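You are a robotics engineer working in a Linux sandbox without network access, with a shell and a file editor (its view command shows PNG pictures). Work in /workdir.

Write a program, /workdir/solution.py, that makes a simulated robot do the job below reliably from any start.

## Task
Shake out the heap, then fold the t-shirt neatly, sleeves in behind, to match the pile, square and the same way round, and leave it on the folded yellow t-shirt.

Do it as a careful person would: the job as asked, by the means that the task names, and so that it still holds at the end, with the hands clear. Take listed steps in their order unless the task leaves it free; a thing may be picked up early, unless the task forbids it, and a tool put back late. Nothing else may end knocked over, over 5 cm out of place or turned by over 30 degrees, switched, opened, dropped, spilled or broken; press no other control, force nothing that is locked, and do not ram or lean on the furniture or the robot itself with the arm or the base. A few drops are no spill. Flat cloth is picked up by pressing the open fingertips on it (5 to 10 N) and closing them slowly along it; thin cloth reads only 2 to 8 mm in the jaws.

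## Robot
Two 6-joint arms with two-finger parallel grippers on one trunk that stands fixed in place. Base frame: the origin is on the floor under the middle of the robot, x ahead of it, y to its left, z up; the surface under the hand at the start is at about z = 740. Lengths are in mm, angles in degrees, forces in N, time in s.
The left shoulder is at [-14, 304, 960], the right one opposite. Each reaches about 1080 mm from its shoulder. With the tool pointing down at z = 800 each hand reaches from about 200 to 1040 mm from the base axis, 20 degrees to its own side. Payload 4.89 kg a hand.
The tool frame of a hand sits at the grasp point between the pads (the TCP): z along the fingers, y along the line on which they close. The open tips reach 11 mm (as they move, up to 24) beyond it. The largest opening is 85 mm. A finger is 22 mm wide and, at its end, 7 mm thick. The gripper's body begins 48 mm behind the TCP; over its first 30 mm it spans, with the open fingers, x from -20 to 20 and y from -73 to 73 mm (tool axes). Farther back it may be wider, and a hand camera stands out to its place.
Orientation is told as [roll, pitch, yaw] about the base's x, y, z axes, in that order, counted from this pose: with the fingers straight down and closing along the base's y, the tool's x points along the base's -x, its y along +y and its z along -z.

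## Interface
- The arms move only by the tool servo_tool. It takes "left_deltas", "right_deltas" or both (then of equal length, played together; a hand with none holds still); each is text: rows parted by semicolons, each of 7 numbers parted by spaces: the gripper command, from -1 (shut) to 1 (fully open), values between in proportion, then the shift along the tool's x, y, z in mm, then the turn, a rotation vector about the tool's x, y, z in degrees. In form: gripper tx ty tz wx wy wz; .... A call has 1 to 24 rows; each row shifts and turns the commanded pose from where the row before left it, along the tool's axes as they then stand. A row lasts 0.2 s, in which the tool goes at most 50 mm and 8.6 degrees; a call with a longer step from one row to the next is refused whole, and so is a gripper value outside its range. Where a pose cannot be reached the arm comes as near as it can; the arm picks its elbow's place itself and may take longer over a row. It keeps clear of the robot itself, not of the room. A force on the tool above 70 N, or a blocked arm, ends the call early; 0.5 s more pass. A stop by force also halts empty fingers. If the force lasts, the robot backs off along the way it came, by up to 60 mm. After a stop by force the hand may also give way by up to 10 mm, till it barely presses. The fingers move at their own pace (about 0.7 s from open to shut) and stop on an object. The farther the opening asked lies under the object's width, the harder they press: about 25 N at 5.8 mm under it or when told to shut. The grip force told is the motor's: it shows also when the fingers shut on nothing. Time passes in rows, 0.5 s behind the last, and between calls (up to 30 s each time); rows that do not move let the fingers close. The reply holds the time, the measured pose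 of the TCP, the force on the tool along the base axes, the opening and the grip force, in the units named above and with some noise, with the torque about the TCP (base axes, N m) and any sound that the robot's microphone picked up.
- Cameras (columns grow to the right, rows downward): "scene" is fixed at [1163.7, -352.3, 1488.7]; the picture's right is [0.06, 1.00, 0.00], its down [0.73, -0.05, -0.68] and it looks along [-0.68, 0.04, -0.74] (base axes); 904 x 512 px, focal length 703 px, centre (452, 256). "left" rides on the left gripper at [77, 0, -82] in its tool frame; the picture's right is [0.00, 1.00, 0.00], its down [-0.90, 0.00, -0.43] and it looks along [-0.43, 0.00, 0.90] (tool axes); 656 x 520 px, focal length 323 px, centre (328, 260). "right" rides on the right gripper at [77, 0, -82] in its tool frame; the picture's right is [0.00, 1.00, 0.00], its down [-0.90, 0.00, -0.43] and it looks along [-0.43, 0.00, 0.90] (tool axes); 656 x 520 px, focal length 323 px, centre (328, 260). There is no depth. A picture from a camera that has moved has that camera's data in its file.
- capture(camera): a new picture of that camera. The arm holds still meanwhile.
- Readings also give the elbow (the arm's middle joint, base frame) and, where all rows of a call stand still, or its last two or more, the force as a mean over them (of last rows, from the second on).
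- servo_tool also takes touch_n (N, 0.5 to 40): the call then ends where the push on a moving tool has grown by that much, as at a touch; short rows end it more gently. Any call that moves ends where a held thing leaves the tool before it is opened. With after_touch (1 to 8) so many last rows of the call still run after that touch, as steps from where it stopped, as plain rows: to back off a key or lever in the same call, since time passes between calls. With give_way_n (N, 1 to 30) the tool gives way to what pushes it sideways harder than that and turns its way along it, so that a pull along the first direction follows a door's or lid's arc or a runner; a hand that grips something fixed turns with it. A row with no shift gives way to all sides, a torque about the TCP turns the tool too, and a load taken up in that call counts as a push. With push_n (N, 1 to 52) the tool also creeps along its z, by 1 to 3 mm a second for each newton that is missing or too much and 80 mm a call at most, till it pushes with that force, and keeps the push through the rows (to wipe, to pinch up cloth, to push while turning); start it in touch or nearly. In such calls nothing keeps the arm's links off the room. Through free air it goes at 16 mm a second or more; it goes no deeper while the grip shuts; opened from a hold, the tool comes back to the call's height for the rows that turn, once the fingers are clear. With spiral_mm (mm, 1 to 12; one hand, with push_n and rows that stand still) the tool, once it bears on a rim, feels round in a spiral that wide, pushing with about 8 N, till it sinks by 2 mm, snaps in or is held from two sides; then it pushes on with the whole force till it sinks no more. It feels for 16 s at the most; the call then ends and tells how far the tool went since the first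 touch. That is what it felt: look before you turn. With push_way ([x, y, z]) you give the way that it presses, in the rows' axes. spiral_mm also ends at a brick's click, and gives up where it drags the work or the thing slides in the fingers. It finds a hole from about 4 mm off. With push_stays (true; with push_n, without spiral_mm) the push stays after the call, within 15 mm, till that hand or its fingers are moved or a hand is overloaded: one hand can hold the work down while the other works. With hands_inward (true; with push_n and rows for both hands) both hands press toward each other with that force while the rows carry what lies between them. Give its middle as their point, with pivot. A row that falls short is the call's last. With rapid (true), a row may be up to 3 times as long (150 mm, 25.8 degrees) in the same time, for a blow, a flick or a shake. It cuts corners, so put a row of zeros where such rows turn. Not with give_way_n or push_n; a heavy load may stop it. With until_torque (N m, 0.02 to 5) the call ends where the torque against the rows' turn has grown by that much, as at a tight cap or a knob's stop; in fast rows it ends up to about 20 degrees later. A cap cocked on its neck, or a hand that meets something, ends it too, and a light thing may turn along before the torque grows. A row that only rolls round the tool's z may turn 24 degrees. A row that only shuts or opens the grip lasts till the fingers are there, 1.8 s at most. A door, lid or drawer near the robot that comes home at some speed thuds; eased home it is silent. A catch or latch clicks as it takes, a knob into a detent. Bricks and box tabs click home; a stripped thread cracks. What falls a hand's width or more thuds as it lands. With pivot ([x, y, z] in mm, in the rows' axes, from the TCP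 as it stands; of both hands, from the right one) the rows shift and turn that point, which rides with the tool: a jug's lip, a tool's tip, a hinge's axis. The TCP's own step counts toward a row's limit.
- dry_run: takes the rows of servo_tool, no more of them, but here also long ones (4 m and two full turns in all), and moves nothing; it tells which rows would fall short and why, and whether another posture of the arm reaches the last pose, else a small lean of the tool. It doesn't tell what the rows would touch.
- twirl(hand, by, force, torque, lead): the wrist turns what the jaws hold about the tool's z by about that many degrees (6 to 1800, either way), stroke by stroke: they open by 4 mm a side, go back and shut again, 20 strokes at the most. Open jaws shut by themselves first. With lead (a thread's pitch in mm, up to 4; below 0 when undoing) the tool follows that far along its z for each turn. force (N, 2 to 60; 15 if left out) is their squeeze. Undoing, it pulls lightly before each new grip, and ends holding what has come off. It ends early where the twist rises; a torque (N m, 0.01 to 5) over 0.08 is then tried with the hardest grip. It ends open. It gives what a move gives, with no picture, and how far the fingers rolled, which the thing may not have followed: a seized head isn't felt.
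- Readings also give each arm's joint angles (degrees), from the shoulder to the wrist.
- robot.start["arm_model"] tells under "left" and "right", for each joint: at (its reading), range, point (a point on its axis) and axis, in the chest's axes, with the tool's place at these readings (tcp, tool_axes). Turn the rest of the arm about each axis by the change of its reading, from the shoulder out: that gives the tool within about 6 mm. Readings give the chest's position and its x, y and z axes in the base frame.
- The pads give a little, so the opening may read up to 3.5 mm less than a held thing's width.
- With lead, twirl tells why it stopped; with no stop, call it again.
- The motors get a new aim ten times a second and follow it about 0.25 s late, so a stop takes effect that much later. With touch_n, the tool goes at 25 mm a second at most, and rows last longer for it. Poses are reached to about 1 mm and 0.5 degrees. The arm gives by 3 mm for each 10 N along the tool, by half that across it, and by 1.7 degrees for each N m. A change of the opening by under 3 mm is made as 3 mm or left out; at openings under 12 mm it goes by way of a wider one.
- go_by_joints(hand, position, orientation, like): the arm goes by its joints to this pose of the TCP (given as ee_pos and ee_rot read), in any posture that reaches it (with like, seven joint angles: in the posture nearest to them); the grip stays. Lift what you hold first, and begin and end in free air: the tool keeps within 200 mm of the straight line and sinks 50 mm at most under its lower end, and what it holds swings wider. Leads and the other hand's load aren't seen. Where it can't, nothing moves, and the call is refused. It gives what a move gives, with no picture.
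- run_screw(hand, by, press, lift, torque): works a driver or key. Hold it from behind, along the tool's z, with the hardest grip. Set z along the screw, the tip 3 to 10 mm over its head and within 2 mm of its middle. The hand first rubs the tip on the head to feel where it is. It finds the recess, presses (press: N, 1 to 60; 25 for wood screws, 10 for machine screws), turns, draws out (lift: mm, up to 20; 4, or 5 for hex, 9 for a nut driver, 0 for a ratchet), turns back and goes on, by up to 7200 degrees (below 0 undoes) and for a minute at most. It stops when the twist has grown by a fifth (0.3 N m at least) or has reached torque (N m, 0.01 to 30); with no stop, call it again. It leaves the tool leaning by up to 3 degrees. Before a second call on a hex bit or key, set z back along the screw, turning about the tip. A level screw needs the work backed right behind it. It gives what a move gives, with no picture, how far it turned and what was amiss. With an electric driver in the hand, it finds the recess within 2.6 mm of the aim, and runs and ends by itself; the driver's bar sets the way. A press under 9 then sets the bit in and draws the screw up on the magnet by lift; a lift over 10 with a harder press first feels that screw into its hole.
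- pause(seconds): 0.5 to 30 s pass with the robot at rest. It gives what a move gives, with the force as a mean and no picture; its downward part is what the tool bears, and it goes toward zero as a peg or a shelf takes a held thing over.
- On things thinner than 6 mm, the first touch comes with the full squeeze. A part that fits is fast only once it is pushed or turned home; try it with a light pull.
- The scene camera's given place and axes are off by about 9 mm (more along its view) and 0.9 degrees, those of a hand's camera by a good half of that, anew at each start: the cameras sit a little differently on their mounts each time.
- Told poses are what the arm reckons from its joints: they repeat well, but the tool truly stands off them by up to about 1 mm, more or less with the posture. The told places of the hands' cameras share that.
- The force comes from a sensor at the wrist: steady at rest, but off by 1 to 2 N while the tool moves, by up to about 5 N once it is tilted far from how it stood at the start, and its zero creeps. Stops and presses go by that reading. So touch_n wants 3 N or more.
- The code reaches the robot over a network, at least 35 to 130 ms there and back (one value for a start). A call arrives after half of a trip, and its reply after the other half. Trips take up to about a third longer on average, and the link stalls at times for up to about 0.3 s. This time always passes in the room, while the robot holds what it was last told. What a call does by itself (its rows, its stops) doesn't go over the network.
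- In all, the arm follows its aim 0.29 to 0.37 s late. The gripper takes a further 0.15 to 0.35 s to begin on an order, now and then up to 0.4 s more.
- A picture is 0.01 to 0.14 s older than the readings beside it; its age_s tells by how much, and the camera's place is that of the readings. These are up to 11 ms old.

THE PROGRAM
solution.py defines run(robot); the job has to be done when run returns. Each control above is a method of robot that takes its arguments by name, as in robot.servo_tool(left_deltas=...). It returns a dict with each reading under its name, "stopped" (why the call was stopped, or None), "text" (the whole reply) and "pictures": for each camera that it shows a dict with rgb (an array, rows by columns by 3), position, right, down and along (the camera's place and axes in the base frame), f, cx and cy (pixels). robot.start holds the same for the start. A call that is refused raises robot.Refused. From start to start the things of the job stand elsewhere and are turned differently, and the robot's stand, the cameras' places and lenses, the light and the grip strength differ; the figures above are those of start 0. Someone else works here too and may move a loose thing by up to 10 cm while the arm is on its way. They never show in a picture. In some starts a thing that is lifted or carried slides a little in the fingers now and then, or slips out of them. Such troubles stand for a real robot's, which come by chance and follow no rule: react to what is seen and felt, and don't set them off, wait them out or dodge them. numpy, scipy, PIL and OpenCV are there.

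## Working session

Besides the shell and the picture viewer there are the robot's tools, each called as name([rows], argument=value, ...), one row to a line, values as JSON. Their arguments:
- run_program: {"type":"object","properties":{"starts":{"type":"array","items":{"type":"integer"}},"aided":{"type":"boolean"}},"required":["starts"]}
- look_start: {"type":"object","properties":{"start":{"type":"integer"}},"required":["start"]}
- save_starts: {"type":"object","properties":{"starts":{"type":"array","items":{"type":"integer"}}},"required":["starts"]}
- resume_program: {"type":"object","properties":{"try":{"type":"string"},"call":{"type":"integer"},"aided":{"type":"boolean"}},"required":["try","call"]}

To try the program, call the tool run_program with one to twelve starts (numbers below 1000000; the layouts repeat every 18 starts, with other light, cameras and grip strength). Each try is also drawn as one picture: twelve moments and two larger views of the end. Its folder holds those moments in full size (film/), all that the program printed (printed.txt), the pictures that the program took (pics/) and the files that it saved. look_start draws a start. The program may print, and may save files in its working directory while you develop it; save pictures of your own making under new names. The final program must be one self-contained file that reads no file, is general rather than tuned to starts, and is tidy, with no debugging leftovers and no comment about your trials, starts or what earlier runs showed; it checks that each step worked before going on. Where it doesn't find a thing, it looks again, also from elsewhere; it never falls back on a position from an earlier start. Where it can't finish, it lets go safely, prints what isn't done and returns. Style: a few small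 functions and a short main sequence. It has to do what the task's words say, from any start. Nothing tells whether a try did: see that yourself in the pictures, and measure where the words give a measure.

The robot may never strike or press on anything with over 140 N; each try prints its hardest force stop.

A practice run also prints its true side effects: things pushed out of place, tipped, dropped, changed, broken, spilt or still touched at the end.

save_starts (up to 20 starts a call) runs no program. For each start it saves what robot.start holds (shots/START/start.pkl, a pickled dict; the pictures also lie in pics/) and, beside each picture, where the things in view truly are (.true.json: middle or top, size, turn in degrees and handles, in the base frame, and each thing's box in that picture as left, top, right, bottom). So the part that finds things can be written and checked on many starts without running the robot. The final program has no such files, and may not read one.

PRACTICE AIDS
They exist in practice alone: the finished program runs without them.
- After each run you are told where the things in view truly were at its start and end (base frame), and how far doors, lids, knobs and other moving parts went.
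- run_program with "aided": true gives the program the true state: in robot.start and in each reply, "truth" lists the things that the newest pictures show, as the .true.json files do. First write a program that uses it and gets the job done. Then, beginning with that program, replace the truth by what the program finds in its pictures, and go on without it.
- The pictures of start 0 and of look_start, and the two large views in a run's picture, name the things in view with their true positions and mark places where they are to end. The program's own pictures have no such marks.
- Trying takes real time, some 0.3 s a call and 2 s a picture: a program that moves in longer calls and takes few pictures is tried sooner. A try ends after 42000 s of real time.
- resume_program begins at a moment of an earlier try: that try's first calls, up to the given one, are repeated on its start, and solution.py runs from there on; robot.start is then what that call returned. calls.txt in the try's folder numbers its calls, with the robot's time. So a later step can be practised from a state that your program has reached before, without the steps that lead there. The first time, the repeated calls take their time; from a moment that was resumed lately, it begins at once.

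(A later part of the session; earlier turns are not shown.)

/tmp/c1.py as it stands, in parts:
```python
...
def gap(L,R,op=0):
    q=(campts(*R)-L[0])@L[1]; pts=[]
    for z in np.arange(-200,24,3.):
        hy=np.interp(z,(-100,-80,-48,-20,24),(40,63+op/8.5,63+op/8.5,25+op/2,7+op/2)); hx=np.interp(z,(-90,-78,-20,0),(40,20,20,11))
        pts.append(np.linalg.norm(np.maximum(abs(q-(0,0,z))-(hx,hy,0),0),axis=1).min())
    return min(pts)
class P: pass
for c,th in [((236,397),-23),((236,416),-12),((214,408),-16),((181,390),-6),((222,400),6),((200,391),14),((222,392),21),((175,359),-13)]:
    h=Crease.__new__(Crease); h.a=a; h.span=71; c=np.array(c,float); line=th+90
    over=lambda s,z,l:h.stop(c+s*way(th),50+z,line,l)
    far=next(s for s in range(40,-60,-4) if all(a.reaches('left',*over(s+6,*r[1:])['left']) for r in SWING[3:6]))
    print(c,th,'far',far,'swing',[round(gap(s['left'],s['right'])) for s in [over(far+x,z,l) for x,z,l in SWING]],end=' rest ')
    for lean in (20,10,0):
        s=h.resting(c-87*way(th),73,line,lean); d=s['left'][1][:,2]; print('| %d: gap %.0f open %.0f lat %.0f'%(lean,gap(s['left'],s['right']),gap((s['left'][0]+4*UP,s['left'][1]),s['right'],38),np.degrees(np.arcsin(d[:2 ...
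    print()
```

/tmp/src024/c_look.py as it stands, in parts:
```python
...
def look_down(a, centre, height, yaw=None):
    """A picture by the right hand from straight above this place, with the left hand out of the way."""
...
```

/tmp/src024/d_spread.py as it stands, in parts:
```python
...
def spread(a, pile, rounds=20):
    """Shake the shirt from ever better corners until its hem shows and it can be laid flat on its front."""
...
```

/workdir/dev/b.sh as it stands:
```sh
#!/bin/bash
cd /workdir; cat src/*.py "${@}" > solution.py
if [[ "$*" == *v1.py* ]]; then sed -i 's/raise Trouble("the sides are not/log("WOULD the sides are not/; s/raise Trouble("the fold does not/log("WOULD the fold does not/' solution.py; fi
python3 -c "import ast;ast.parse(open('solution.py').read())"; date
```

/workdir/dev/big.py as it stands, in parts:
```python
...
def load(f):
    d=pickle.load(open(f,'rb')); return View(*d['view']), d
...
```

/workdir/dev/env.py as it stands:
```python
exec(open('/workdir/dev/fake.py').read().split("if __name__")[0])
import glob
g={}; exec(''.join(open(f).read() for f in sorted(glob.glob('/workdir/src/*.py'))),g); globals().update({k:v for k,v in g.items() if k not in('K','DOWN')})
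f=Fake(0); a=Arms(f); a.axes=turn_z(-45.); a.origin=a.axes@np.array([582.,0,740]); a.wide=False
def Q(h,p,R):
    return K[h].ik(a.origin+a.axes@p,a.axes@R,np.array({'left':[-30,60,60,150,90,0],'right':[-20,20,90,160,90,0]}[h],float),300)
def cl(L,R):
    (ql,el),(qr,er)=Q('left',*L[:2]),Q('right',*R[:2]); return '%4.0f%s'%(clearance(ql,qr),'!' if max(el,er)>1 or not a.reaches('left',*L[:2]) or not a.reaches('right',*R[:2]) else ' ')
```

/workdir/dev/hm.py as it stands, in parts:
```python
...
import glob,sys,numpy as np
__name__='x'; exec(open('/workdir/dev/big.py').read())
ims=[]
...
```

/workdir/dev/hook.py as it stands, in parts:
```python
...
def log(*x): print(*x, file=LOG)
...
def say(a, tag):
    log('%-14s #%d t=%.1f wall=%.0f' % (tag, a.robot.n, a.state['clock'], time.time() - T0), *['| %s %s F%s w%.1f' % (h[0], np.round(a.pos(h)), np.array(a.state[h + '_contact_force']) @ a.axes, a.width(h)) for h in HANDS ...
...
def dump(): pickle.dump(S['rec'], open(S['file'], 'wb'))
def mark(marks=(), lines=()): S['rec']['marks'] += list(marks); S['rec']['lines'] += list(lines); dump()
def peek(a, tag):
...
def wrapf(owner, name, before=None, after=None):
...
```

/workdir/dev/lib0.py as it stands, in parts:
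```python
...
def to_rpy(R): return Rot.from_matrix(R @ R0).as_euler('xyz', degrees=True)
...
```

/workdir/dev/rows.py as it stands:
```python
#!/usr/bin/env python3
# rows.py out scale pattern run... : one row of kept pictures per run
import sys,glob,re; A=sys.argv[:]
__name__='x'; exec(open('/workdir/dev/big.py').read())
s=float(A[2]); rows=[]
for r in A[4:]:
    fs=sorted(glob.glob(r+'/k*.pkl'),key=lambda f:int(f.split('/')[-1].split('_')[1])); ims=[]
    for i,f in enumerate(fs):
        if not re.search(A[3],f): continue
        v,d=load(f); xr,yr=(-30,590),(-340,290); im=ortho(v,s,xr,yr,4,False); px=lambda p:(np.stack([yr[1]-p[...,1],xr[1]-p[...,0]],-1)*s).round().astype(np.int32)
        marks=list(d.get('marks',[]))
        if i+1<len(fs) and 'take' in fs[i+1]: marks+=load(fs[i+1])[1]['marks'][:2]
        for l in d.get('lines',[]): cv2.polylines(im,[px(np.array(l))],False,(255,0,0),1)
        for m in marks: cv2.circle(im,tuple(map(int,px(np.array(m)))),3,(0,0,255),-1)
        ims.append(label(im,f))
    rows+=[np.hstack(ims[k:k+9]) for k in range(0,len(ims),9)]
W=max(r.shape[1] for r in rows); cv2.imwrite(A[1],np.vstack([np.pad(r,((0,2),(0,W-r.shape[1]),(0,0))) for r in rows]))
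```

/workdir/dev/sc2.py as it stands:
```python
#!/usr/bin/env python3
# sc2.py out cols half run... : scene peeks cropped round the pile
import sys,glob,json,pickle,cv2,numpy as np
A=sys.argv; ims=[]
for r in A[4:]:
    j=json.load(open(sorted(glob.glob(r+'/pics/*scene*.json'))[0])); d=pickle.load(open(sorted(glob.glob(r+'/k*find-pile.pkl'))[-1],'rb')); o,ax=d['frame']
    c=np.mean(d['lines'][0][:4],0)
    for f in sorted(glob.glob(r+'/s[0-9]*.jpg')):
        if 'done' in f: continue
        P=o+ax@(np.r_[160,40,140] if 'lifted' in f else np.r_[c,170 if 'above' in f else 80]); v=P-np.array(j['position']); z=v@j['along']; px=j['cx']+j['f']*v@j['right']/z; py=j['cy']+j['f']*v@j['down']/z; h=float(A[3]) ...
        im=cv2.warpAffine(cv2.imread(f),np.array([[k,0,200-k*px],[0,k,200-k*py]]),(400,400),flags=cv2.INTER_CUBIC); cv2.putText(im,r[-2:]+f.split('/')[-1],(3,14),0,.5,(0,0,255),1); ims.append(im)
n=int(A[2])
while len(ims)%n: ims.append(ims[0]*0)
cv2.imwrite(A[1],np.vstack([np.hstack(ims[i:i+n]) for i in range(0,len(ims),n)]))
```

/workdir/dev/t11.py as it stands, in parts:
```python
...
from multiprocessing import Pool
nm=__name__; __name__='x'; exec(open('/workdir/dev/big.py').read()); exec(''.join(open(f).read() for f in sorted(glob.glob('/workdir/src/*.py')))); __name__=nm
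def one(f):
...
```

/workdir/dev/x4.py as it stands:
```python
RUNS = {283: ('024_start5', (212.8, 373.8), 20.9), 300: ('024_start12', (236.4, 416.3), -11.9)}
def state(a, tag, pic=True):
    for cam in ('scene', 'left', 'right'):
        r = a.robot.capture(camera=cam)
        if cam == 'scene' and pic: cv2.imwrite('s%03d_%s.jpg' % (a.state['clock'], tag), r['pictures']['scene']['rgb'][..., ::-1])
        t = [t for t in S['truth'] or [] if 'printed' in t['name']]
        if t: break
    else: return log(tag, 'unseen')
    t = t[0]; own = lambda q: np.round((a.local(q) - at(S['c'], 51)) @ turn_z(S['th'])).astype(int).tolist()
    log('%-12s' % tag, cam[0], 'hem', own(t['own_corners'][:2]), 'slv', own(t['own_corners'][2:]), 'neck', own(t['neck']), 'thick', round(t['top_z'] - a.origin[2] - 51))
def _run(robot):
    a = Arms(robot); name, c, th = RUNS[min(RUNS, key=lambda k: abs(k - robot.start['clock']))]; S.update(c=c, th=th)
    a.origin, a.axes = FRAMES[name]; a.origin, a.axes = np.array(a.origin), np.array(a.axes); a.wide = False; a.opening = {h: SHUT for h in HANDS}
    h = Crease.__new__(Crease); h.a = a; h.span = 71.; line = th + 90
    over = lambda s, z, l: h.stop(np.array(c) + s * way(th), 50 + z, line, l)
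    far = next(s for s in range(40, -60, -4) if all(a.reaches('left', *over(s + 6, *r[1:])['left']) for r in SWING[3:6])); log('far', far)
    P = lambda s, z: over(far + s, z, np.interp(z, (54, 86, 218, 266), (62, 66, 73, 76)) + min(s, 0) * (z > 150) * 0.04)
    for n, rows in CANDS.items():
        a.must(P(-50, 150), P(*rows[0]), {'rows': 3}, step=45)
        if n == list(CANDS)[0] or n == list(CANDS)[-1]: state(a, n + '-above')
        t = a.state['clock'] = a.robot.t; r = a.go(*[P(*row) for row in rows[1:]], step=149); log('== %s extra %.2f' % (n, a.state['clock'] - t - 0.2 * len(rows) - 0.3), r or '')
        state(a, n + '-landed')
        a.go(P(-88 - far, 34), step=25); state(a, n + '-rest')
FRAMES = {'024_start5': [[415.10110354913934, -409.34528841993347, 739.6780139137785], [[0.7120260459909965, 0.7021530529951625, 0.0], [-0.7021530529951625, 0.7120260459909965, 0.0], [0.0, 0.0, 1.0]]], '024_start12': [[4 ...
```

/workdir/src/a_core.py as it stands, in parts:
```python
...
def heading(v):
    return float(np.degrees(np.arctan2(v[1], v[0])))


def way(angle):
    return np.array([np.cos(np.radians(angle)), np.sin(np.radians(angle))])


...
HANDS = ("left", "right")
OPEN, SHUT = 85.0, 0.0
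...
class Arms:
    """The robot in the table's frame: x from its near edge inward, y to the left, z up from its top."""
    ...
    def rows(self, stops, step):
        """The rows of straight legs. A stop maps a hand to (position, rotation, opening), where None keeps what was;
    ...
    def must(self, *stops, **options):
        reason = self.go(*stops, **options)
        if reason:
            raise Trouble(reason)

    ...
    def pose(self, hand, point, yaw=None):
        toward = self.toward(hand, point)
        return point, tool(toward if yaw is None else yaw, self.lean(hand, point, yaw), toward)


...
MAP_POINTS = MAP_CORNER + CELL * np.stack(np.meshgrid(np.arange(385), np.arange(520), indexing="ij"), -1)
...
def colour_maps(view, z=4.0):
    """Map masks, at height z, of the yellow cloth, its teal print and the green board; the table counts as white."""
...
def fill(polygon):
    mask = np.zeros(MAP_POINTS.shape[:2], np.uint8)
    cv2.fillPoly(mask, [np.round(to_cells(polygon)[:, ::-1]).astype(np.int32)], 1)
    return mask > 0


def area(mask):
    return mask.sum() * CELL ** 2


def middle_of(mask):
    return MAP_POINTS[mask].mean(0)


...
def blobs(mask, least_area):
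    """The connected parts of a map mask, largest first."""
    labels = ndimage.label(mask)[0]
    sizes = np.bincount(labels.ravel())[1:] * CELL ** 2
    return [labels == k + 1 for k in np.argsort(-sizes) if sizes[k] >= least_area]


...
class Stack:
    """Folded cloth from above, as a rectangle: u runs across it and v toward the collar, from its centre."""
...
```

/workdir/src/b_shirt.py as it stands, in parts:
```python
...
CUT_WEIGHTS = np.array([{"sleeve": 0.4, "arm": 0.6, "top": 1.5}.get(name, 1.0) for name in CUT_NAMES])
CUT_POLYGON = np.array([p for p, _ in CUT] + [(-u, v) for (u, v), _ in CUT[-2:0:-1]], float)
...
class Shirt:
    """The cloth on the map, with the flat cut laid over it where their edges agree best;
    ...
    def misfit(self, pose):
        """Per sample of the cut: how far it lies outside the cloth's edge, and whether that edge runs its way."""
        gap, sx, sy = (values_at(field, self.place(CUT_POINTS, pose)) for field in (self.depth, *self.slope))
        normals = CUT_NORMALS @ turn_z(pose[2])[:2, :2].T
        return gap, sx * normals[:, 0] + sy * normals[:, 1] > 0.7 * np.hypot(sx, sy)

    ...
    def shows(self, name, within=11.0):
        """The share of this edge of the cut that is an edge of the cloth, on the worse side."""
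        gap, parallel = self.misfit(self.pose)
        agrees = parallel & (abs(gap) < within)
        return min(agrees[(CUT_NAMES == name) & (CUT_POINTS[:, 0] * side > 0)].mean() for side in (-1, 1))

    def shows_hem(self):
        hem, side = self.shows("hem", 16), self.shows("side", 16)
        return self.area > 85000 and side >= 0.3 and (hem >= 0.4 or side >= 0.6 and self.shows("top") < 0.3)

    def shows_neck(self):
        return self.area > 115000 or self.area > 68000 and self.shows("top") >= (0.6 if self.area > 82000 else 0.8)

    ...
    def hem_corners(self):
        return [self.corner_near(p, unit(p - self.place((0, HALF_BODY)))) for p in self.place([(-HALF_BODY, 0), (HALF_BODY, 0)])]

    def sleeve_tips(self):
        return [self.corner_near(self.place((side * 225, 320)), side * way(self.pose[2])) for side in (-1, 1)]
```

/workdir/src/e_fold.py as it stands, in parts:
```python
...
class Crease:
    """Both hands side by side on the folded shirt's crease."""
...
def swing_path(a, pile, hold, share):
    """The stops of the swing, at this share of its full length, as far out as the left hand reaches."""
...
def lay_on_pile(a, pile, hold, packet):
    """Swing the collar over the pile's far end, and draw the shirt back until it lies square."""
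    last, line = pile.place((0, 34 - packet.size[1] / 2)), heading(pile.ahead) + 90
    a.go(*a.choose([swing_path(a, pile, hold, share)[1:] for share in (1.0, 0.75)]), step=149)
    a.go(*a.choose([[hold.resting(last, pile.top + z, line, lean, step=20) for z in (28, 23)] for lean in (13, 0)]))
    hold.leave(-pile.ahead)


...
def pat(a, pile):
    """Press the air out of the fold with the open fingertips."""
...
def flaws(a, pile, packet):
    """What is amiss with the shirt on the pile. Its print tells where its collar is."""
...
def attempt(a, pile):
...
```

```bash
cd /workdir; cat > dev/v1.py <<'E'
def setup(robot):
    global ATTEMPTS
    ATTEMPTS = 1
E
dev/b.sh dev/hook.py dev/v1.py; python3 dev/fake.py 4 8 12 2>&1 | tail -30; python3 - <<'E'
s=open('/tmp/c1.py').read()
s=s[:s.index('class P')]+'''
class P:
    top=50
    def place(s,p): return s.c+p[1]*s.ahead
for c,th in [((250,410),-24),((236,397),-23),((236,416),-12),((214,408),-16),((181,390),-6),((222,400),6),((200,391),14),((222,392),21),((175,359),-13),((175,357),21),((250,410),21)]:
    h=Crease.__new__(Crease); h.a=a; h.span=71; p=P(); p.c=np.array(c,float); p.ahead=way(th)
    path=swing_path(a,p,h,1.)
    print(c,th,'far',round((path[5]['left'][0][:2]+23*path[5]['left'][1][:2,2]-p.c)@p.ahead),'gap',[round(gap(s['left'],s['right'])) for s in path],[cl(s['left'],s['right']) for s in path],[round(np.degrees(np.arccos(-s['right'][1][2,2]))) for s in path],[len(a.rows([t],149)['left']) for s,t in zip(path,path[1:]) if not a.state.update({k+'_ee_pos':a.origin+a.axes@s[k][0] for k in HANDS}) and not a.state.update({k+'_ee_rot':to_rpy(a.axes@s[k][1]) for k in HANDS})])
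'''
exec(s)
E
```

```text
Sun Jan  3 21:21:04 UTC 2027
== 4
The t-shirt is not neatly folded on the pile: its collar is out of place
== 8
The t-shirt is not neatly folded on the pile: its collar is out of place
== 12
The t-shirt is not neatly folded on the pile: its collar is out of place
(250, 410) -24 far 11 gap [6, 4, 1, 3, 5, 8, 2] ['   2 ', '   1 ', '  -2 ', '  -1 ', '   2 ', '   7 ', '   2 '] [18, 16, 16, 18, 20, 10, 6] [1, 1, 1, 1, 1, 1]
(236, 397) -23 far 27 gap [10, 8, 6, 7, 10, 11, 6] ['   8 ', '   7 ', '   6 ', '   4 ', '   7 ', '  10 ', '   8 '] [14, 12, 10, 14, 16, 8, 2] [1, 1, 1, 1, 1, 1]
(236, 416) -12 far 15 gap [7, 8, 9, 8, 5, 8, 4] ['   3 ', '   5 ', '  11 ', '   5 ', '   1 ', '   5 ', '   4 '] [16, 12, 6, 12, 18, 10, 4] [1, 1, 1, 1, 1, 1]
(214, 408) -16 far 31 gap [10, 11, 10, 9, 10, 11, 8] ['   7 ', '   9 ', '  11 ', '   6 ', '   6 ', '   9 ', '   8 '] [14, 10, 6, 12, 16, 8, 2] [1, 1, 1, 1, 1, 1]
(181, 390) -6 far 31 gap [19, 22, 17, 20, 15, 21, 11] ['  19 ', '  25!', '  20 ', '  22 ', '  13 ', '  23 ', '  12 '] [6, 0, 0, 2, 10, 0, 0] [1, 1, 1, 1, 1, 1]
(222, 400) 6 far 11 gap [20, 28, 24, 25, 16, 20, 16] ['  16 ', '  25 ', '  19 ', '  21 ', '  11 ', '  16 ', '  11 '] [8, 0, 0, 2, 12, 4, 0] [1, 1, 1, 1, 1, 1]
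(200, 391) 14 far 27 gap [27, 31, 27, 31, 23, 25, 17] ['  16 ', '  21 ', '  16 ', '  21 ', '  11 ', '  20 ', '  12 '] [6, 0, 0, 0, 10, 2, 0] [1, 1, 1, 1, 1, 1]
(222, 392) 21 far 3 gap [32, 33, 29, 33, 28, 28, 20] ['   5 ', '   6 ', '  -1 ', '   6 ', '   0 ', '   7 ', '   5 '] [4, 0, 0, 0, 8, 2, 0] [1, 1, 1, 1, 1, 1]
(175, 359) -13 far 31 gap [26, 23, 17, 23, 25, 22, 12] ['  27 ', '  25 ', '  20 ', '  25 ', '  25 ', '  23 ', '  11 '] [2, 0, 0, 0, 4, 0, 0] [1, 1, 1, 1, 1, 1]
(175, 357) 21 far 31 gap [38, 34, 29, 34, 40, 31, 20] ['   9 ', '   3 ', '  -4 ', '   3 ', '  10!', '   7 ', '   2 '] [0, 0, 0, 0, 0, 0, 0] [1, 1, 1, 1, 1, 1]
(250, 410) 21 far -29 gap [32, 33, 29, 33, 28, 28, 20] ['   6!', '   7 ', '   0 ', '   7 ', '   1 ', '   7 ', '   6 '] [4, 0, 0, 0, 8, 2, 0] [1, 1, 1, 1, 1, 1]
```

```bash
cd /workdir; sed -i 's/^SWING = .*/SWING = [(-40, 262, 75), (-115, 262, 74), (-210, 262, 73), (-115, 277, 74), (-35, 285, 76), (0, 152, 71), (-10, 60, 64)]/' src/e_fold.py; ls runs/024_start5/k2[45]*; python3 - <<'E'
import glob,pickle,zlib,base64
nm=__name__; __name__='x'; exec(open('/workdir/dev/big.py').read()); exec(''.join(open(f).read() for f in sorted(glob.glob('/workdir/src/*.py'))))
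r='runs/024_start5'
v,d=load(sorted(glob.glob(r+'/k*attempt.pkl'))[-1]); c,p,b=colour_maps(v,40); m=[x for x in blobs(c,8000) if middle_of(x)[1]>280][0]
v2,d2=load(sorted(glob.glob(r+'/k*packet.pkl'))[-1]); c2,p2,_=colour_maps(v2); m2=[x for x in blobs(c2,8000) if middle_of(x)[1]<200][0]
blob=base64.b64encode(zlib.compress(np.packbits(np.array([m,p&m,m2,p2&m2])).tobytes())).decode()
x=open('dev/x4.py').read(); x=x[x.index('def state'):x.index('def _run')]
open('dev/x5.py','w').write(x+'''
def _run(robot):
    import zlib, base64
    M = np.unpackbits(np.frombuffer(zlib.decompress(base64.b64decode(%r)), np.uint8)).reshape(4, 385, 520) > 0
    a = Arms(robot); a.origin, a.axes = map(np.array, %r); a.lens_shift = np.array(%r); a.wide = False; a.opening = {h: SHUT for h in HANDS}
    pile = Stack(M[0], M[1], (1, 0)); pile.top = 49.6; packet = Stack(M[2], M[3], (0, -1)); S.update(c=pile.centre, th=heading(pile.ahead))
    h = Crease.__new__(Crease); h.a = a; h.span = 71.
    a.must(swing_path(a, pile, h, 1.0)[0], {'rows': 2}, step=35)
    lay_on_pile(a, pile, h, packet)
    for d in ((0, 0), (70, -70), (-70, 70)): look_down(a, pile.centre + d, 380, -90)
    pat(a, pile); flaws(a, pile, packet)
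wrapf(Arms, 'go', after=lambda _, a, *s, **k: k.get('touch_n') == 4 and say(a, 'pat'))
'''%(blob,[x.tolist() for x in d['frame']],d['lens'].tolist()))
E
dev/b.sh dev/hook.py dev/x5.py; cat dev/hm.py dev/done.py
```

```text
runs/024_start5/k257_24_attempt.pkl
runs/024_start5/k259_25_see-packet.pkl
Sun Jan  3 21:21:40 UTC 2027
#!/usr/bin/env python3
# hm.py out run... : stereo height map of the packet on the pile
import glob,sys,numpy as np
__name__='x'; exec(open('/workdir/dev/big.py').read())
ims=[]
for r in sys.argv[2:]:
    fs=sorted(glob.glob(r+'/k*flaws.pkl'))[-1:]+sorted(glob.glob(r+'/k*-neat.pkl'))[-2:]
    if len(fs)<3: continue
    V=[load(f) for f in fs]; d=V[0][1]; o,ax=d['frame']; p=[t for t in d['truth'] if t['name']=='yellow pile'][0]; c=((np.array(p['top'])-o)@ax)
    R=lambda v,z,sh=(0,0):ortho(v,1.0,(c[0]-150+sh[0],c[0]+150+sh[0]),(c[1]-150+sh[1],c[1]+150+sh[1]),z,False)[:300,:300]
    def F(v,z,sh=(0,0)):
        g=np.log(R(v,z,sh)[...,2].astype(np.float32)+5); g=cv2.GaussianBlur(g,(0,0),.8)-cv2.GaussianBlur(g,(0,0),3); return g/np.sqrt(cv2.GaussianBlur(g*g,(0,0),4)+1e-6)
    zs=np.arange(0,112,1.5); sc=np.array([cv2.GaussianBlur(F(V[0][0],z)*(F(V[1][0],z)+F(V[2][0],z)),(0,0),4) for z in zs])
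    H=cv2.medianBlur((zs[sc.argmax(0)]-c[2]).astype(np.float32),5)
    im=R(V[0][0],70); col=cv2.applyColorMap(np.clip(H/50*255,0,255).astype(np.uint8),cv2.COLORMAP_JET); m=(im[...,0]<0.7*im[...,2])|(cv2.blur((im[...,0]<0.7*im[...,2]).astype(np.float32),(61,61))>0.55)
    im[m]=0.45*im[m]+0.55*col[m]
    for i in range(45,270,30):
        for j in range(60,250,36): cv2.putText(im,'%d'%H[i,j],(j-8,i+4),0,.35,(0,0,0),1)
    ims.append(label(cv2.resize(im,None,fx=1.3,fy=1.3),fs[0]))
cv2.imwrite(sys.argv[1],tile(ims,5))
#!/usr/bin/env python3
# done.py out cols pkl... : the pile from above with its true outline
__name__='x'; exec(open('/workdir/dev/big.py').read())
import glob,os
ims=[]
for f in sys.argv[3:]:
    v,d=load(f); o,ax=d['frame']; T={t['name']:t for t in d['truth'] or []}; p=T['yellow pile']; c=((np.array(p['top'])-o)@ax)[:2]; th=wrap(p['yaw']+135,180)
    h,sc=165,1.35; im=ortho(v,sc,(c[0]-h,c[0]+h),(c[1]-h,c[1]+h),60,False); px=lambda p:(np.stack([c[1]+h-p[...,1],c[0]+h-p[...,0]],-1)*sc).round().astype(np.int32)
    cv2.polylines(im,[px(c+np.array([(114.5,94.5),(114.5,-94.5),(-114.5,-94.5),(-114.5,94.5)])@np.array([way(th),way(th+90)]))],True,(255,0,0),1)
    ims.append(label(im[:445,:445].copy(),f))
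cv2.imwrite(sys.argv[1],tile(ims,int(sys.argv[2])))
```

resume_program(try="024_start5", call=154, aided=true)

```text
start 5: the program ran to its end; ended at 283 s after 0 calls; force stops 0; side effects: kid tee is still touched; picture: runs/026_start5/film.png
truly, at the start (base frame, mm): yellow pile top [834.0, -291.0, 791.0], turned -115.0 degrees; yellow printed t-shirt middle [572.0, -533.0, 770.0], its own corners (two of the hem, then the upper outer ends) [[627.0, -577.0, 742.0], [584.0, -543.0, 741.0], [618.0, -435.0, 741.0], [561.0, -629.0, 741.0]], the middle of its top edge [529.0, -453.0, 744.0], 20% lying open
truly, at the end (base frame, mm): yellow pile top [835.0, -291.0, 791.0], turned -115.0 degrees; yellow printed t-shirt middle [840.0, -302.0, 978.0], its own corners (two of the hem, then the upper outer ends) [[853.0, -285.0, 870.0], [848.0, -332.0, 867.0], [785.0, -360.0, 958.0], [843.0, -278.0, 999.0]], the middle of its top edge [857.0, -319.0, 884.0], 9% lying open; folded yellow t-shirt middle [828.0, -293.0, 780.0], turned -114.0 degrees; folded yellow t-shirt middle [840.0, -292.0, 759.0], turned -117.0 degrees; stock board middle [835.0, -291.0, 744.0], turned -115.0 degrees
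EXC TypeError("'NoneType' object is not subscriptable")
```

```bash
cd /workdir; tail -8 runs/026_start5/log.txt | cut -c1-200; sed -i "s/^def mark(marks=(), lines=()): S/def mark(marks=(), lines=()):\n    if S['rec']: S/" dev/hook.py; dev/b.sh dev/hook.py dev/x5.py
```

```text
  File "solution.py", line 1149, in _stack
    mark(lines=[s.place(np.array([(1, 1), (1, -1), (-1, -1), (-1, 1), (1, 1)]) * s.size / 2)])
    ~~~~^^^^^^^^^^^^^^^^^^^^^^^^^^^^^^^^^^^^^^^^^^^^^^^^^^^^^^^^^^^^^^^^^^^^^^^^^^^^^^^^^^^^^^
  File "solution.py", line 1110, in mark
    def mark(marks=(), lines=()): S['rec']['marks'] += list(marks); S['rec']['lines'] += list(lines); dump()
                                  ~~~~~~~~^^^^^^^^^
TypeError: 'NoneType' object is not subscriptable

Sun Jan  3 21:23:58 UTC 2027
```

resume_program(try="024_start5", call=154, aided=true)

```text
start 5: the program ran to its end; ended at 333 s after 36 calls; force stops 0; side effects: none; picture: runs/027_start5/film.png
truly, at the start (base frame, mm): yellow pile top [834.0, -291.0, 791.0], turned -115.0 degrees; yellow printed t-shirt middle [572.0, -533.0, 770.0], its own corners (two of the hem, then the upper outer ends) [[627.0, -577.0, 742.0], [584.0, -543.0, 741.0], [618.0, -435.0, 741.0], [561.0, -629.0, 741.0]], the middle of its top edge [529.0, -453.0, 744.0], 20% lying open
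truly, at the end (base frame, mm): yellow pile top [835.0, -291.0, 791.0], turned -115.0 degrees; yellow printed t-shirt middle [818.0, -293.0, 804.0], its own corners (two of the hem, then the upper outer ends) [[924.0, -309.0, 799.0], [880.0, -389.0, 796.0], [814.0, -377.0, 792.0], [811.0, -273.0, 797.0]], the middle of its top edge [912.0, -338.0, 797.0], 28% lying open; folded yellow t-shirt middle [828.0, -293.0, 780.0], turned -114.0 degrees; folded yellow t-shirt middle [840.0, -292.0, 759.0], turned -117.0 degrees; stock board middle [835.0, -291.0, 744.0], turned -115.0 degrees
```

```bash
cd /workdir; grep -v "TRUE hem" runs/027_start5/log.txt | cut -c1-220; ls runs/027_start5; sed -i 's/^for r in sys.argv\[2:\]:/for r,w in [(r,w) for r in sys.argv[2:] for w in (0,1)]:/; s/^    if len(fs)<3: continue/    if w==0: fs=sorted(glob.glob(r+"\/k*_-run.pkl")+glob.glob(r+"\/k*prepat.pkl"))\n    if len(fs)<3: continue/' dev/hm.py; python3 dev/hm.py dev/v2.png runs/027_start5; python3 dev/done.py dev/v3.png 2 $(ls runs/027_start5/k*run.pkl | head -1) runs/027_start5/k*flaws.pkl; cp runs/024_start5/k*find-pile.pkl runs/027_start5/; sed -i "/if 'done' in f: continue/d" dev/sc2.py; python3 dev/sc2.py dev/v.png 4 170 runs/027_start5; python3 -c "
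import cv2,numpy as np
a,b,c=[cv2.imread('dev/v%s.png'%k) for k in ('','2','3')]
cv2.imwrite('dev/v.png',np.vstack([a,np.hstack([cv2.resize(b[:,:780],(800,400)),cv2.resize(c,(800,400))])]))"
```

```text
STACK ['_run', 'run', '<module>'] [212.8 373.8] 20.9 [184.5 225.7] out 2 print 1072.0 [ -1.  -49.3] W [-87  89] [-91  91] [-93  92] [-92  94] [-94  92]
STACK ['_run', 'run', '<module>'] [157.8   6.8] -90.5 [174.  230.3] out 12 print 1772.0 [ -1.1 -58.2] W [-99  97] [-93  93] [-85  85] [-80  78] [-77  79]
landed         #4 t=287.1 wall=95 | l [207. 335. 123.] F[-1.1  2.3  2.6] w4.3 | r [202. 408. 135.] F[ 1.1 -2.3  0.2] w6.4
out            #11 t=296.3 wall=237 | l [ 53. 268. 123.] F[ 1.  -0.1  1.4] w38.3 | r [103. 377. 172.] F[ 0.9  1.1 -1.3] w34.5
      ONPILE hem [[88, 21, 8], [82, -69, 6]] slv [[17, -86, 0], [-28, 7, 6]] neck [90, -10, 6] corners [[-110, 83, 26], [-102, -88, 16], [80, -106, 6], [82, 88, 23]] thick 41.0
look _run      #13 t=300.1 wall=240 | l [-130.  200.  260.] F[0.2 0.2 0.6] w84.7 | r [213. 311. 380.] F[-1.3  0.2  1.3] w85.3
      ONPILE hem [[88, 21, 8], [82, -69, 6]] slv [[17, -86, 0], [-28, 7, 6]] neck [90, -10, 6] corners [[-110, 83, 26], [-102, -88, 16], [80, -106, 6], [82, 88, 23]] thick 41.0
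look _run      #15 t=302.3 wall=242 | l [-131.  200.  260.] F[0. 0. 1.] w84.7 | r [283. 244. 381.] F[-0.8 -0.2  1.3] w85.3
      ONPILE hem [[88, 21, 8], [82, -69, 6]] slv [[17, -86, 0], [-28, 7, 6]] neck [90, -10, 6] corners [[-110, 83, 26], [-102, -88, 16], [80, -106, 6], [82, 88, 23]] thick 41.0
look _run      #17 t=304.7 wall=244 | l [-129.  199.  260.] F[0.1 0.4 0.8] w84.7 | r [144. 381. 379.] F[-1.3 -0.1  1.2] w85.3
      ONPILE hem [[88, 21, 8], [82, -69, 6]] slv [[17, -86, 0], [-28, 7, 6]] neck [90, -10, 6] corners [[-110, 83, 26], [-102, -88, 16], [80, -106, 6], [82, 88, 23]] thick 41.0
pat            #19 t=311.1 wall=268 | l [-129.  199.  260.] F[ 0.1 -0.   0.9] w84.7 | r [240. 384.  75.] F[0.  0.1 2.6] w85.3
pat            #22 t=315.7 wall=307 | l [-129.  199.  260.] F[0.3 0.6 1.1] w84.7 | r [212. 350.  74.] F[-0.4  0.1  1.9] w85.3
pat            #25 t=320.3 wall=344 | l [-129.  199.  260.] F[0.1 0.7 0.5] w84.7 | r [196. 391.  74.] F[-0.2  0.4  2. ] w85.3
pat            #28 t=324.8 wall=379 | l [-129.  199.  260.] F[0.4 0.4 0.4] w84.7 | r [162. 355.  74.] F[0.  0.4 2.1] w85.3
look flaws     #31 t=329.1 wall=396 | l [-130.  200.  260.] F[ 0.6 -0.1  0.7] w84.7 | r [212. 313. 400.] F[-1.3  0.   1.2] w85.3
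      ONPILE hem [[88, 21, 8], [82, -70, 5]] slv [[17, -87, 1], [-29, 6, 6]] neck [90, -10, 6] corners [[-111, 83, 26], [-103, -91, 12], [81, -107, 5], [82, 87, 23]] thick 33.0
STACK ['see_pile', 'flaws', 'hooked'] [213.1 368.1] 19.1 [201.8 223. ] out 5 print 1500.0 [ -1.6 -51.9] W [-96  89] [-98  96] [-101  101] [-105  103] [-105  104]
FLAWS []
done           #32 t=329.1 wall=397 | l [-130.  200.  260.] F[ 0.6 -0.1  0.7] w84.7 | r [212. 313. 400.] F[-1.3  0.   1.2] w85.3
      ONPILE hem [[88, 21, 8], [82, -70, 5]] slv [[17, -87, 1], [-29, 6, 6]] neck [90, -10, 6] corners [[-111, 83, 26], [-103, -91, 12], [81, -107, 5], [82, 87, 23]] thick 33.0
look _neat     #34 t=330.9 wall=399 | l [-130.  200.  260.] F[0.4 0.1 0.7] w84.7 | r [283. 242. 381.] F[-1.2 -0.2  1. ] w85.3
      ONPILE hem [[88, 21, 8], [82, -70, 5]] slv [[17, -87, 1], [-29, 6, 6]] neck [90, -10, 6] corners [[-111, 83, 26], [-103, -91, 12], [81, -107, 5], [82, 87, 23]] thick 33.0
look _neat     #36 t=333.3 wall=401 | l [-130.  200.  260.] F[ 0.2 -0.1  0.8] w84.7 | r [144. 381. 379.] F[-1.1 -0.2  1.3] w85.3
      ONPILE hem [[88, 21, 8], [82, -70, 5]] slv [[17, -87, 1], [-29, 6, 6]] neck [90, -10, 6] corners [[-111, 83, 26], [-103, -91, 12], [81, -107, 5], [82, 87, 23]] thick 33.0
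calls.txt
film
film.png
k300_01_-run.pkl
k302_02_-run.pkl
k304_03_-run.pkl
k329_04_flaws.pkl
k330_05_-neat.pkl
k333_06_-neat.pkl
log.txt
pics
printed.txt
s287_landed.jpg
s296_out.jpg
s329_done.jpg
solution.py
```

View /workdir/dev/v.png

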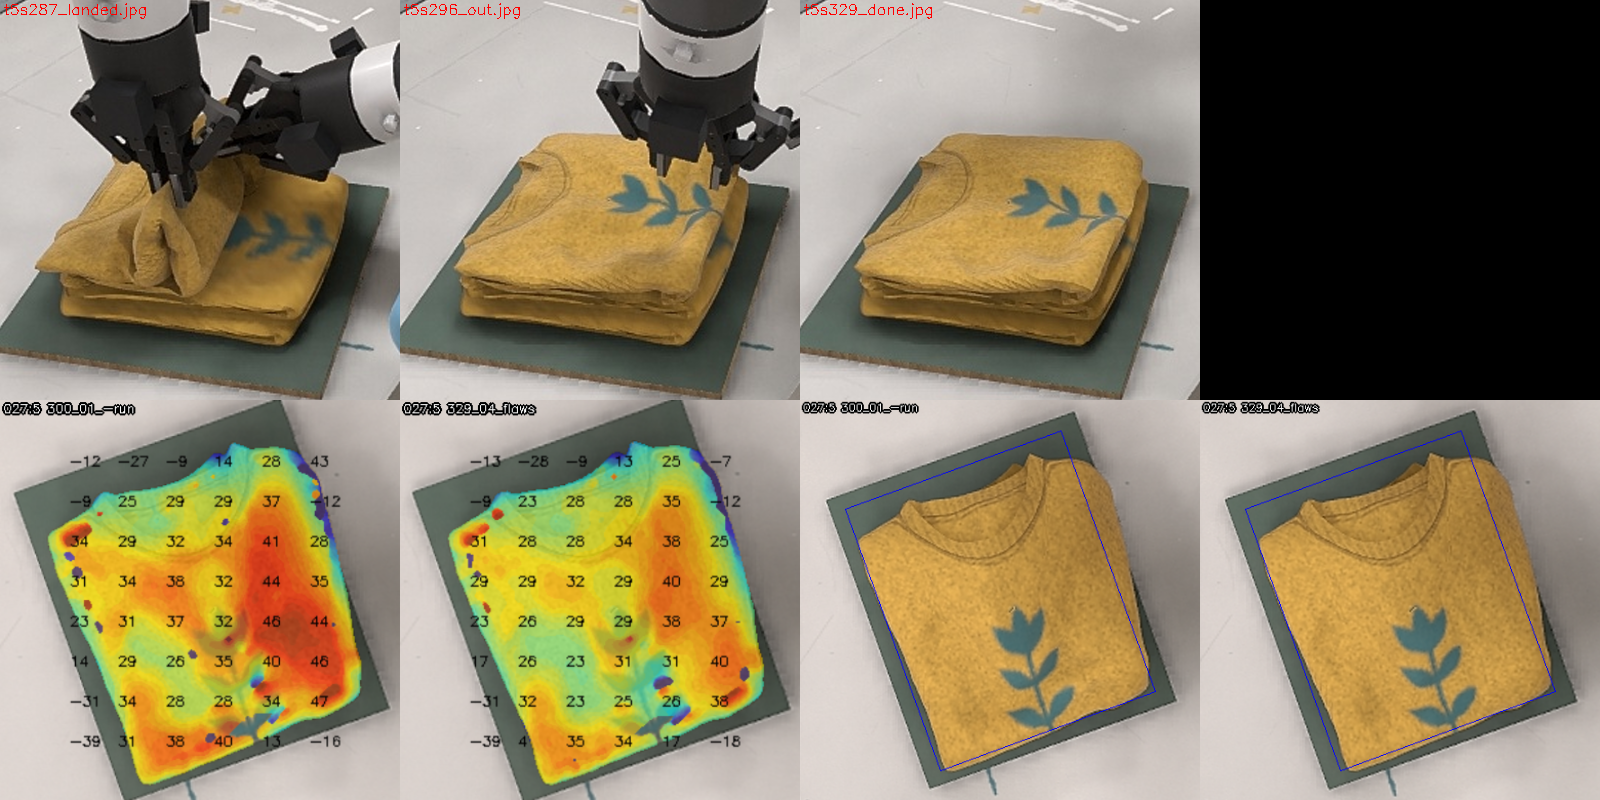

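```bash
cd /workdir; python3 dev/rows.py dev/v.png 0.3 "spread" runs/024_start{17,16,2,4}; grep -n "TROUBLE\|^   #\|taut\|^lay" runs/024_start17/log.txt | cut -c1-160
```

```text
30:   #29 servo_tool ['hooked', 'pinch', 'hooked'] rows 2 took 6.0  
35:   #38 servo_tool ['hooked', 'pinch', 'hooked'] rows 2 took 5.9  
40:   #47 servo_tool ['hooked', 'pinch', 'hooked'] rows 2 took 5.9  
45:   #58 servo_tool ['hooked', 'pinch', 'hooked'] rows 2 took 3.3  
47:taut 509       #61 t=115.1 wall=922 | l [ 24.  41. 430.] F[ 1.6 -0.3 -0.8] w2.9 | r [ 474. -198.  431.] F[-2.3  0.8  1.2] w3.2
48:lay ((-10, -80), (92, np.float64(195.0)), 355)
52:   #72 servo_tool ['hooked', 'pinch', 'hooked'] rows 2 took 5.9  
54:taut 310       #75 t=144.5 wall=1242 | l [ 99. 190. 470.] F[ 1.7  0.1 -0.4] w6.5 | r [406. 147. 471.] F[-1.2  0.2  1.3] w4.3
55:lay ((114, 290), (64, -160), 425)
59:   #84 servo_tool ['hooked', 'pinch', 'hooked'] rows 2 took 5.9  
64:   #94 servo_tool ['hooked', 'pinch', 'hooked'] rows 2 took 3.3  
66:taut 311       #97 t=190.6 wall=1756 | l [100. 190. 471.] F[ 0.4  0.6 -0.4] w4.0 | r [408. 147. 471.] F[0.1 0.2 1.4] w4.0
67:lay ((114, 290), (64, -160), 425)
75:   #117 servo_tool ['hooked', 'pinch', 'hooked'] rows 2 took 5.9  
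77:taut 473       #120 t=239.8 wall=2326 | l [ 25.  41. 430.] F[ 0.8 -0.1 -0.4] w2.9 | r [ 442. -182.  429.] F[-1.   0.1  1. ] w5.2
78:lay ((-10, -80), (92, np.float64(195.0)), 355)
87:taut 502       #143 t=284.2 wall=3084 | l [ 25.  41. 430.] F[ 1.6 -0.1 -0.3] w4.0 | r [ 468. -195.  430.] F[-1.6  0.5  1.3] w3.2
88:lay ((-10, -80), (92, np.float64(195.0)), 355)
```

View /workdir/dev/v.png

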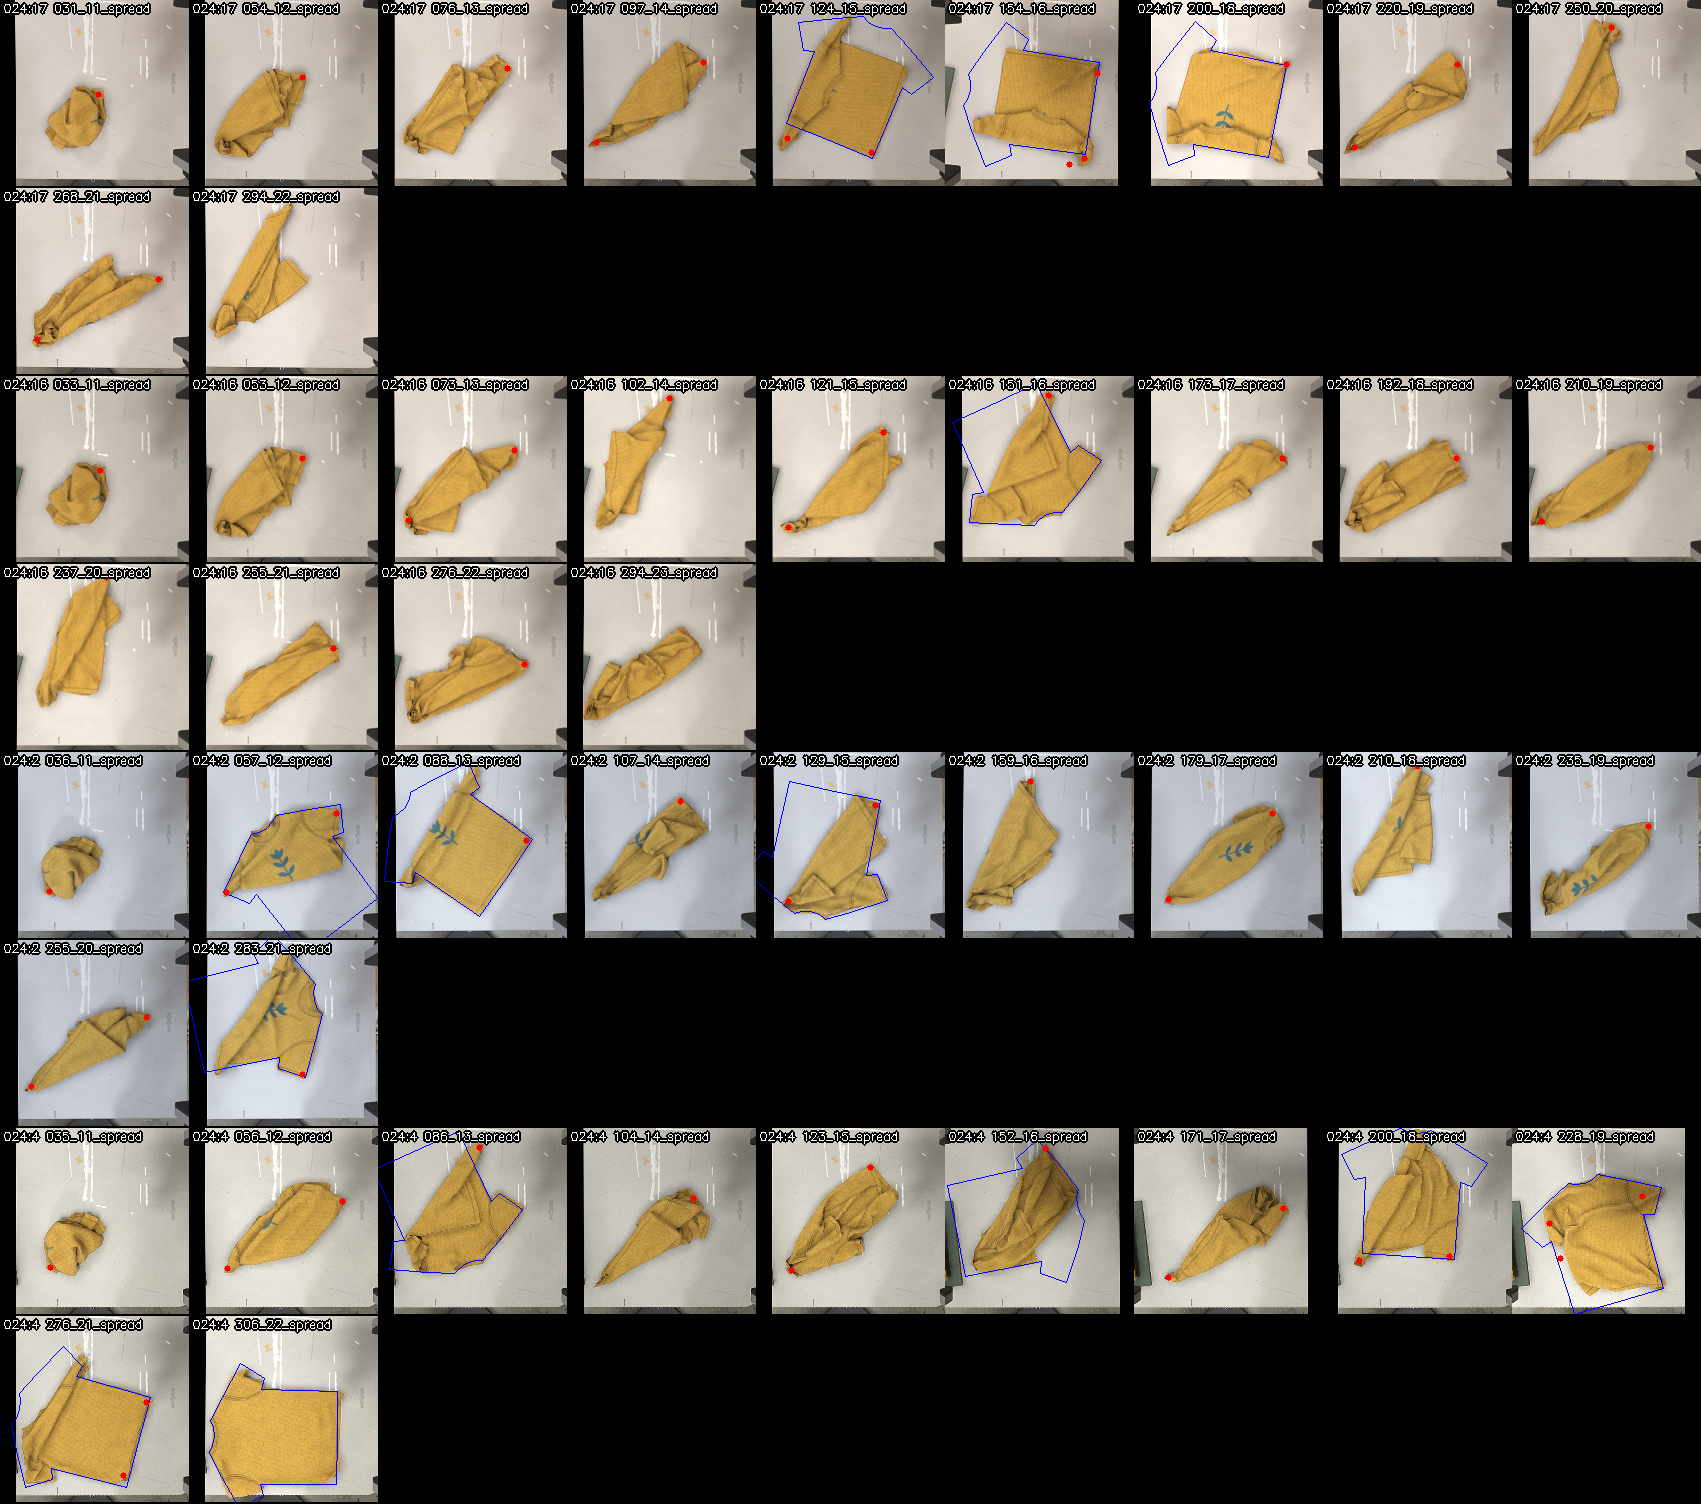

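```bash
cd /workdir; cat > dev/t12.py <<'E'
import glob,pickle,re,sys,numpy as np
from multiprocessing import Pool
nm=__name__; __name__='x'; exec(open('/workdir/dev/big.py').read()); exec(''.join(open(f).read() for f in sorted(glob.glob('/workdir/src/*.py')))); __name__=nm
class New(Shirt):
    def merit(self,pose):
        gap, parallel = self.misfit(pose)
        stray = area(self.mask & ~fill(self.place(CUT_POLYGON, pose))); self.pose=pose
        pen = 0 if self.shows('top')>=.6 else 25*(np.linalg.norm(self.collar)-way(pose[2]+90)@self.collar)
        return (CUT_WEIGHTS * parallel * np.exp(-(gap / 9) ** 2)).sum() - stray / 1000 - pen
def jobs(r):
    prev,out='-',[]; fs=sorted(glob.glob(r+'/k*spread.pkl'),key=lambda f:int(f.split('_')[-2])); known=False
    for l in open(r+'/log.txt'):
        if l.startswith('lay ((114'): prev='hem'
        elif l.startswith('lay'): prev='slv' if known else 'blind'
        elif l.startswith('look spread'): out.append((fs[len(out)],prev)); prev='-'; fresh=True
        elif l.startswith('SHIRT') and fresh: known='NECK' in l; fresh=False
    return out
def one(j):
    f,prev=j; v,d=load(f); c,p,_=colour_maps(v); c&=MAP_POINTS[...,1]<265; b=blobs(c,3000)
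    if not b or area(b[0])<68000 or not d['truth']: return
    o,ax=d['frame']; t=[t for t in d['truth'] if 'printed' in t['name']][0]; C=((np.array(t['own_corners'])-o)@ax)[:,:2]
    def judge(s):
        tips,T,k=(s.hem_corners(),C[:2],'H') if s.shows_hem() else (s.sleeve_tips(),C[2:],'N') if s.shows_neck() else (None,None,'-')
        if tips is None: return '-'
        e=min(np.linalg.norm(np.array(tips)-T[::s],axis=1).max() for s in (1,-1)); return k+('ok' if e<(60 if k=='H' else 110) else 'BAD')
    w=way(62)
    return f,prev,judge(Shirt(b[0],p,c,w if prev in('hem','slv') else (0,0))),judge(New(b[0],p,c,w if prev in('blind','slv') else (0,0))),round(area(b[0])/1000)
R=[r for r in Pool(2).map(one,[j for r in sorted(glob.glob('runs/02[0-4]_start*')) for j in jobs(r)]) if r]
from collections import Counter
for k,n in sorted(Counter(r[1:4] for r in R).items()): print(k,n)
print([r for r in R if r[2]!=r[3]]); pickle.dump(R,open('/tmp/st.pkl','wb'))
E
time python3 dev/t12.py; for d in $(ls -dv runs/02[1-4]_start*); do echo -n "${d#runs/} "; awk '/^look spread/{f=1} /^lay/{p="="} /^SHIRT/&&f{s="."; if(/NECK/)s="N"; if(/HEM/)s="H"; if(/FLAT/)s="F"; if(/UP[0-9][0-9][0-9]/&&s!=".")s=s"u"; printf "%s%s ",p,s; p=""; f=0}' $d/log.txt; echo; done
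```

```text
('-', '-', '-') 10
('-', 'Nok', 'Nok') 2
('blind', '-', '-') 3
('blind', '-', 'Nok') 1
('blind', 'HBAD', 'Hok') 1
('blind', 'HBAD', 'Nok') 1
('blind', 'Hok', 'Hok') 2
('blind', 'Nok', 'Nok') 47
('hem', 'HBAD', 'Hok') 2
('hem', 'Hok', 'Hok') 34
('hem', 'Nok', 'Nok') 8
('slv', 'Hok', 'Hok') 47
('slv', 'NBAD', 'NBAD') 1
('slv', 'Nok', 'Nok') 1
[('runs/023_start12/k121_13_spread.pkl', 'blind', '-', 'Nok', 80), ('runs/024_start17/k124_15_spread.pkl', 'blind', 'HBAD', 'Hok', 107), ('runs/024_start17/k154_16_spread.pkl', 'hem', 'HBAD', 'Hok', 104), ('runs/024_start17/k200_18_spread.pkl', 'hem', 'HBAD', 'Hok', 108), ('runs/024_start4/k200_18_spread.pkl', 'blind', 'HBAD', 'Nok', 93)]
021_start0 
022_start0 . . N =. . =N =H =Hu . =Nu =H =F 
022_start1 . . . =Nu =H =F 
022_start2 . . . =Nu =H =F 
022_start3 . . . . . . . =Nu =H =F 
022_start4 . . . =Nu =H =N =N =H =F 
022_start5 . . . =N =H =F 
022_start6 . . . . =N =H =Fu . =N =H =F 
022_start7 . . . =Nu =H =N =. . =N =H =Fu . 
022_start8 . . . . =N =H =Fu =Hu . . . . 
022_start9 . . . =N =H =F 
022_start10 . . . =Nu =. . =. . =Nu =H =F 
022_start11 . Nu =Hu . =. . =Hu . =Nu =H =F 
023_start6 . . . =Nu =H =F 
023_start7 . . . =. . =N =H =Fu . . =N 
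023_start8 . . . =. . =N =H =Fu . =Nu =H =F 
023_start9 . . . =N =H =F 
023_start10 . . . . =N =H =Fu . =Nu =H =F 
023_start11 . . =Hu . =Nu =N . . =. . . 
023_start12 . . . . =. . =Nu =H =F 
023_start13 . . . =Nu =H =F 
023_start14 . . . =Nu =H =F 
023_start15 . . . =. . . =Nu =H =F 
023_start16 . . . =Nu =H =F 
023_start17 . . . . =N =H =Fu . . . =Nu =H =F 
024_start0 . . . . =N =H =Fu . =Nu =Hu =F 
024_start1 . . . =. . =. . =N =H =F 
024_start2 . Nu =Hu . . =. . =. . . =Nu 
024_start3 . . . =. . =N =H =Fu . =Nu Nu =H =F 
024_start4 . . =. . . =. . =H =N =H =F 
024_start5 . . . =Nu =H =F 
024_start12 . . . =Nu =H =F 
024_start13 . . . =Nu =H =F 
024_start14 . . . . =N =Hu . =N =H =F 
024_start15 . . . =. . =N =H =Fu . =. . . 
024_start16 . . . =. . =. . . . =. . . . 
024_start17 . . . . =H =H =Hu . =. . =. 
real	0m44.611s
user	1m18.571s
sys	0m4.258s
```

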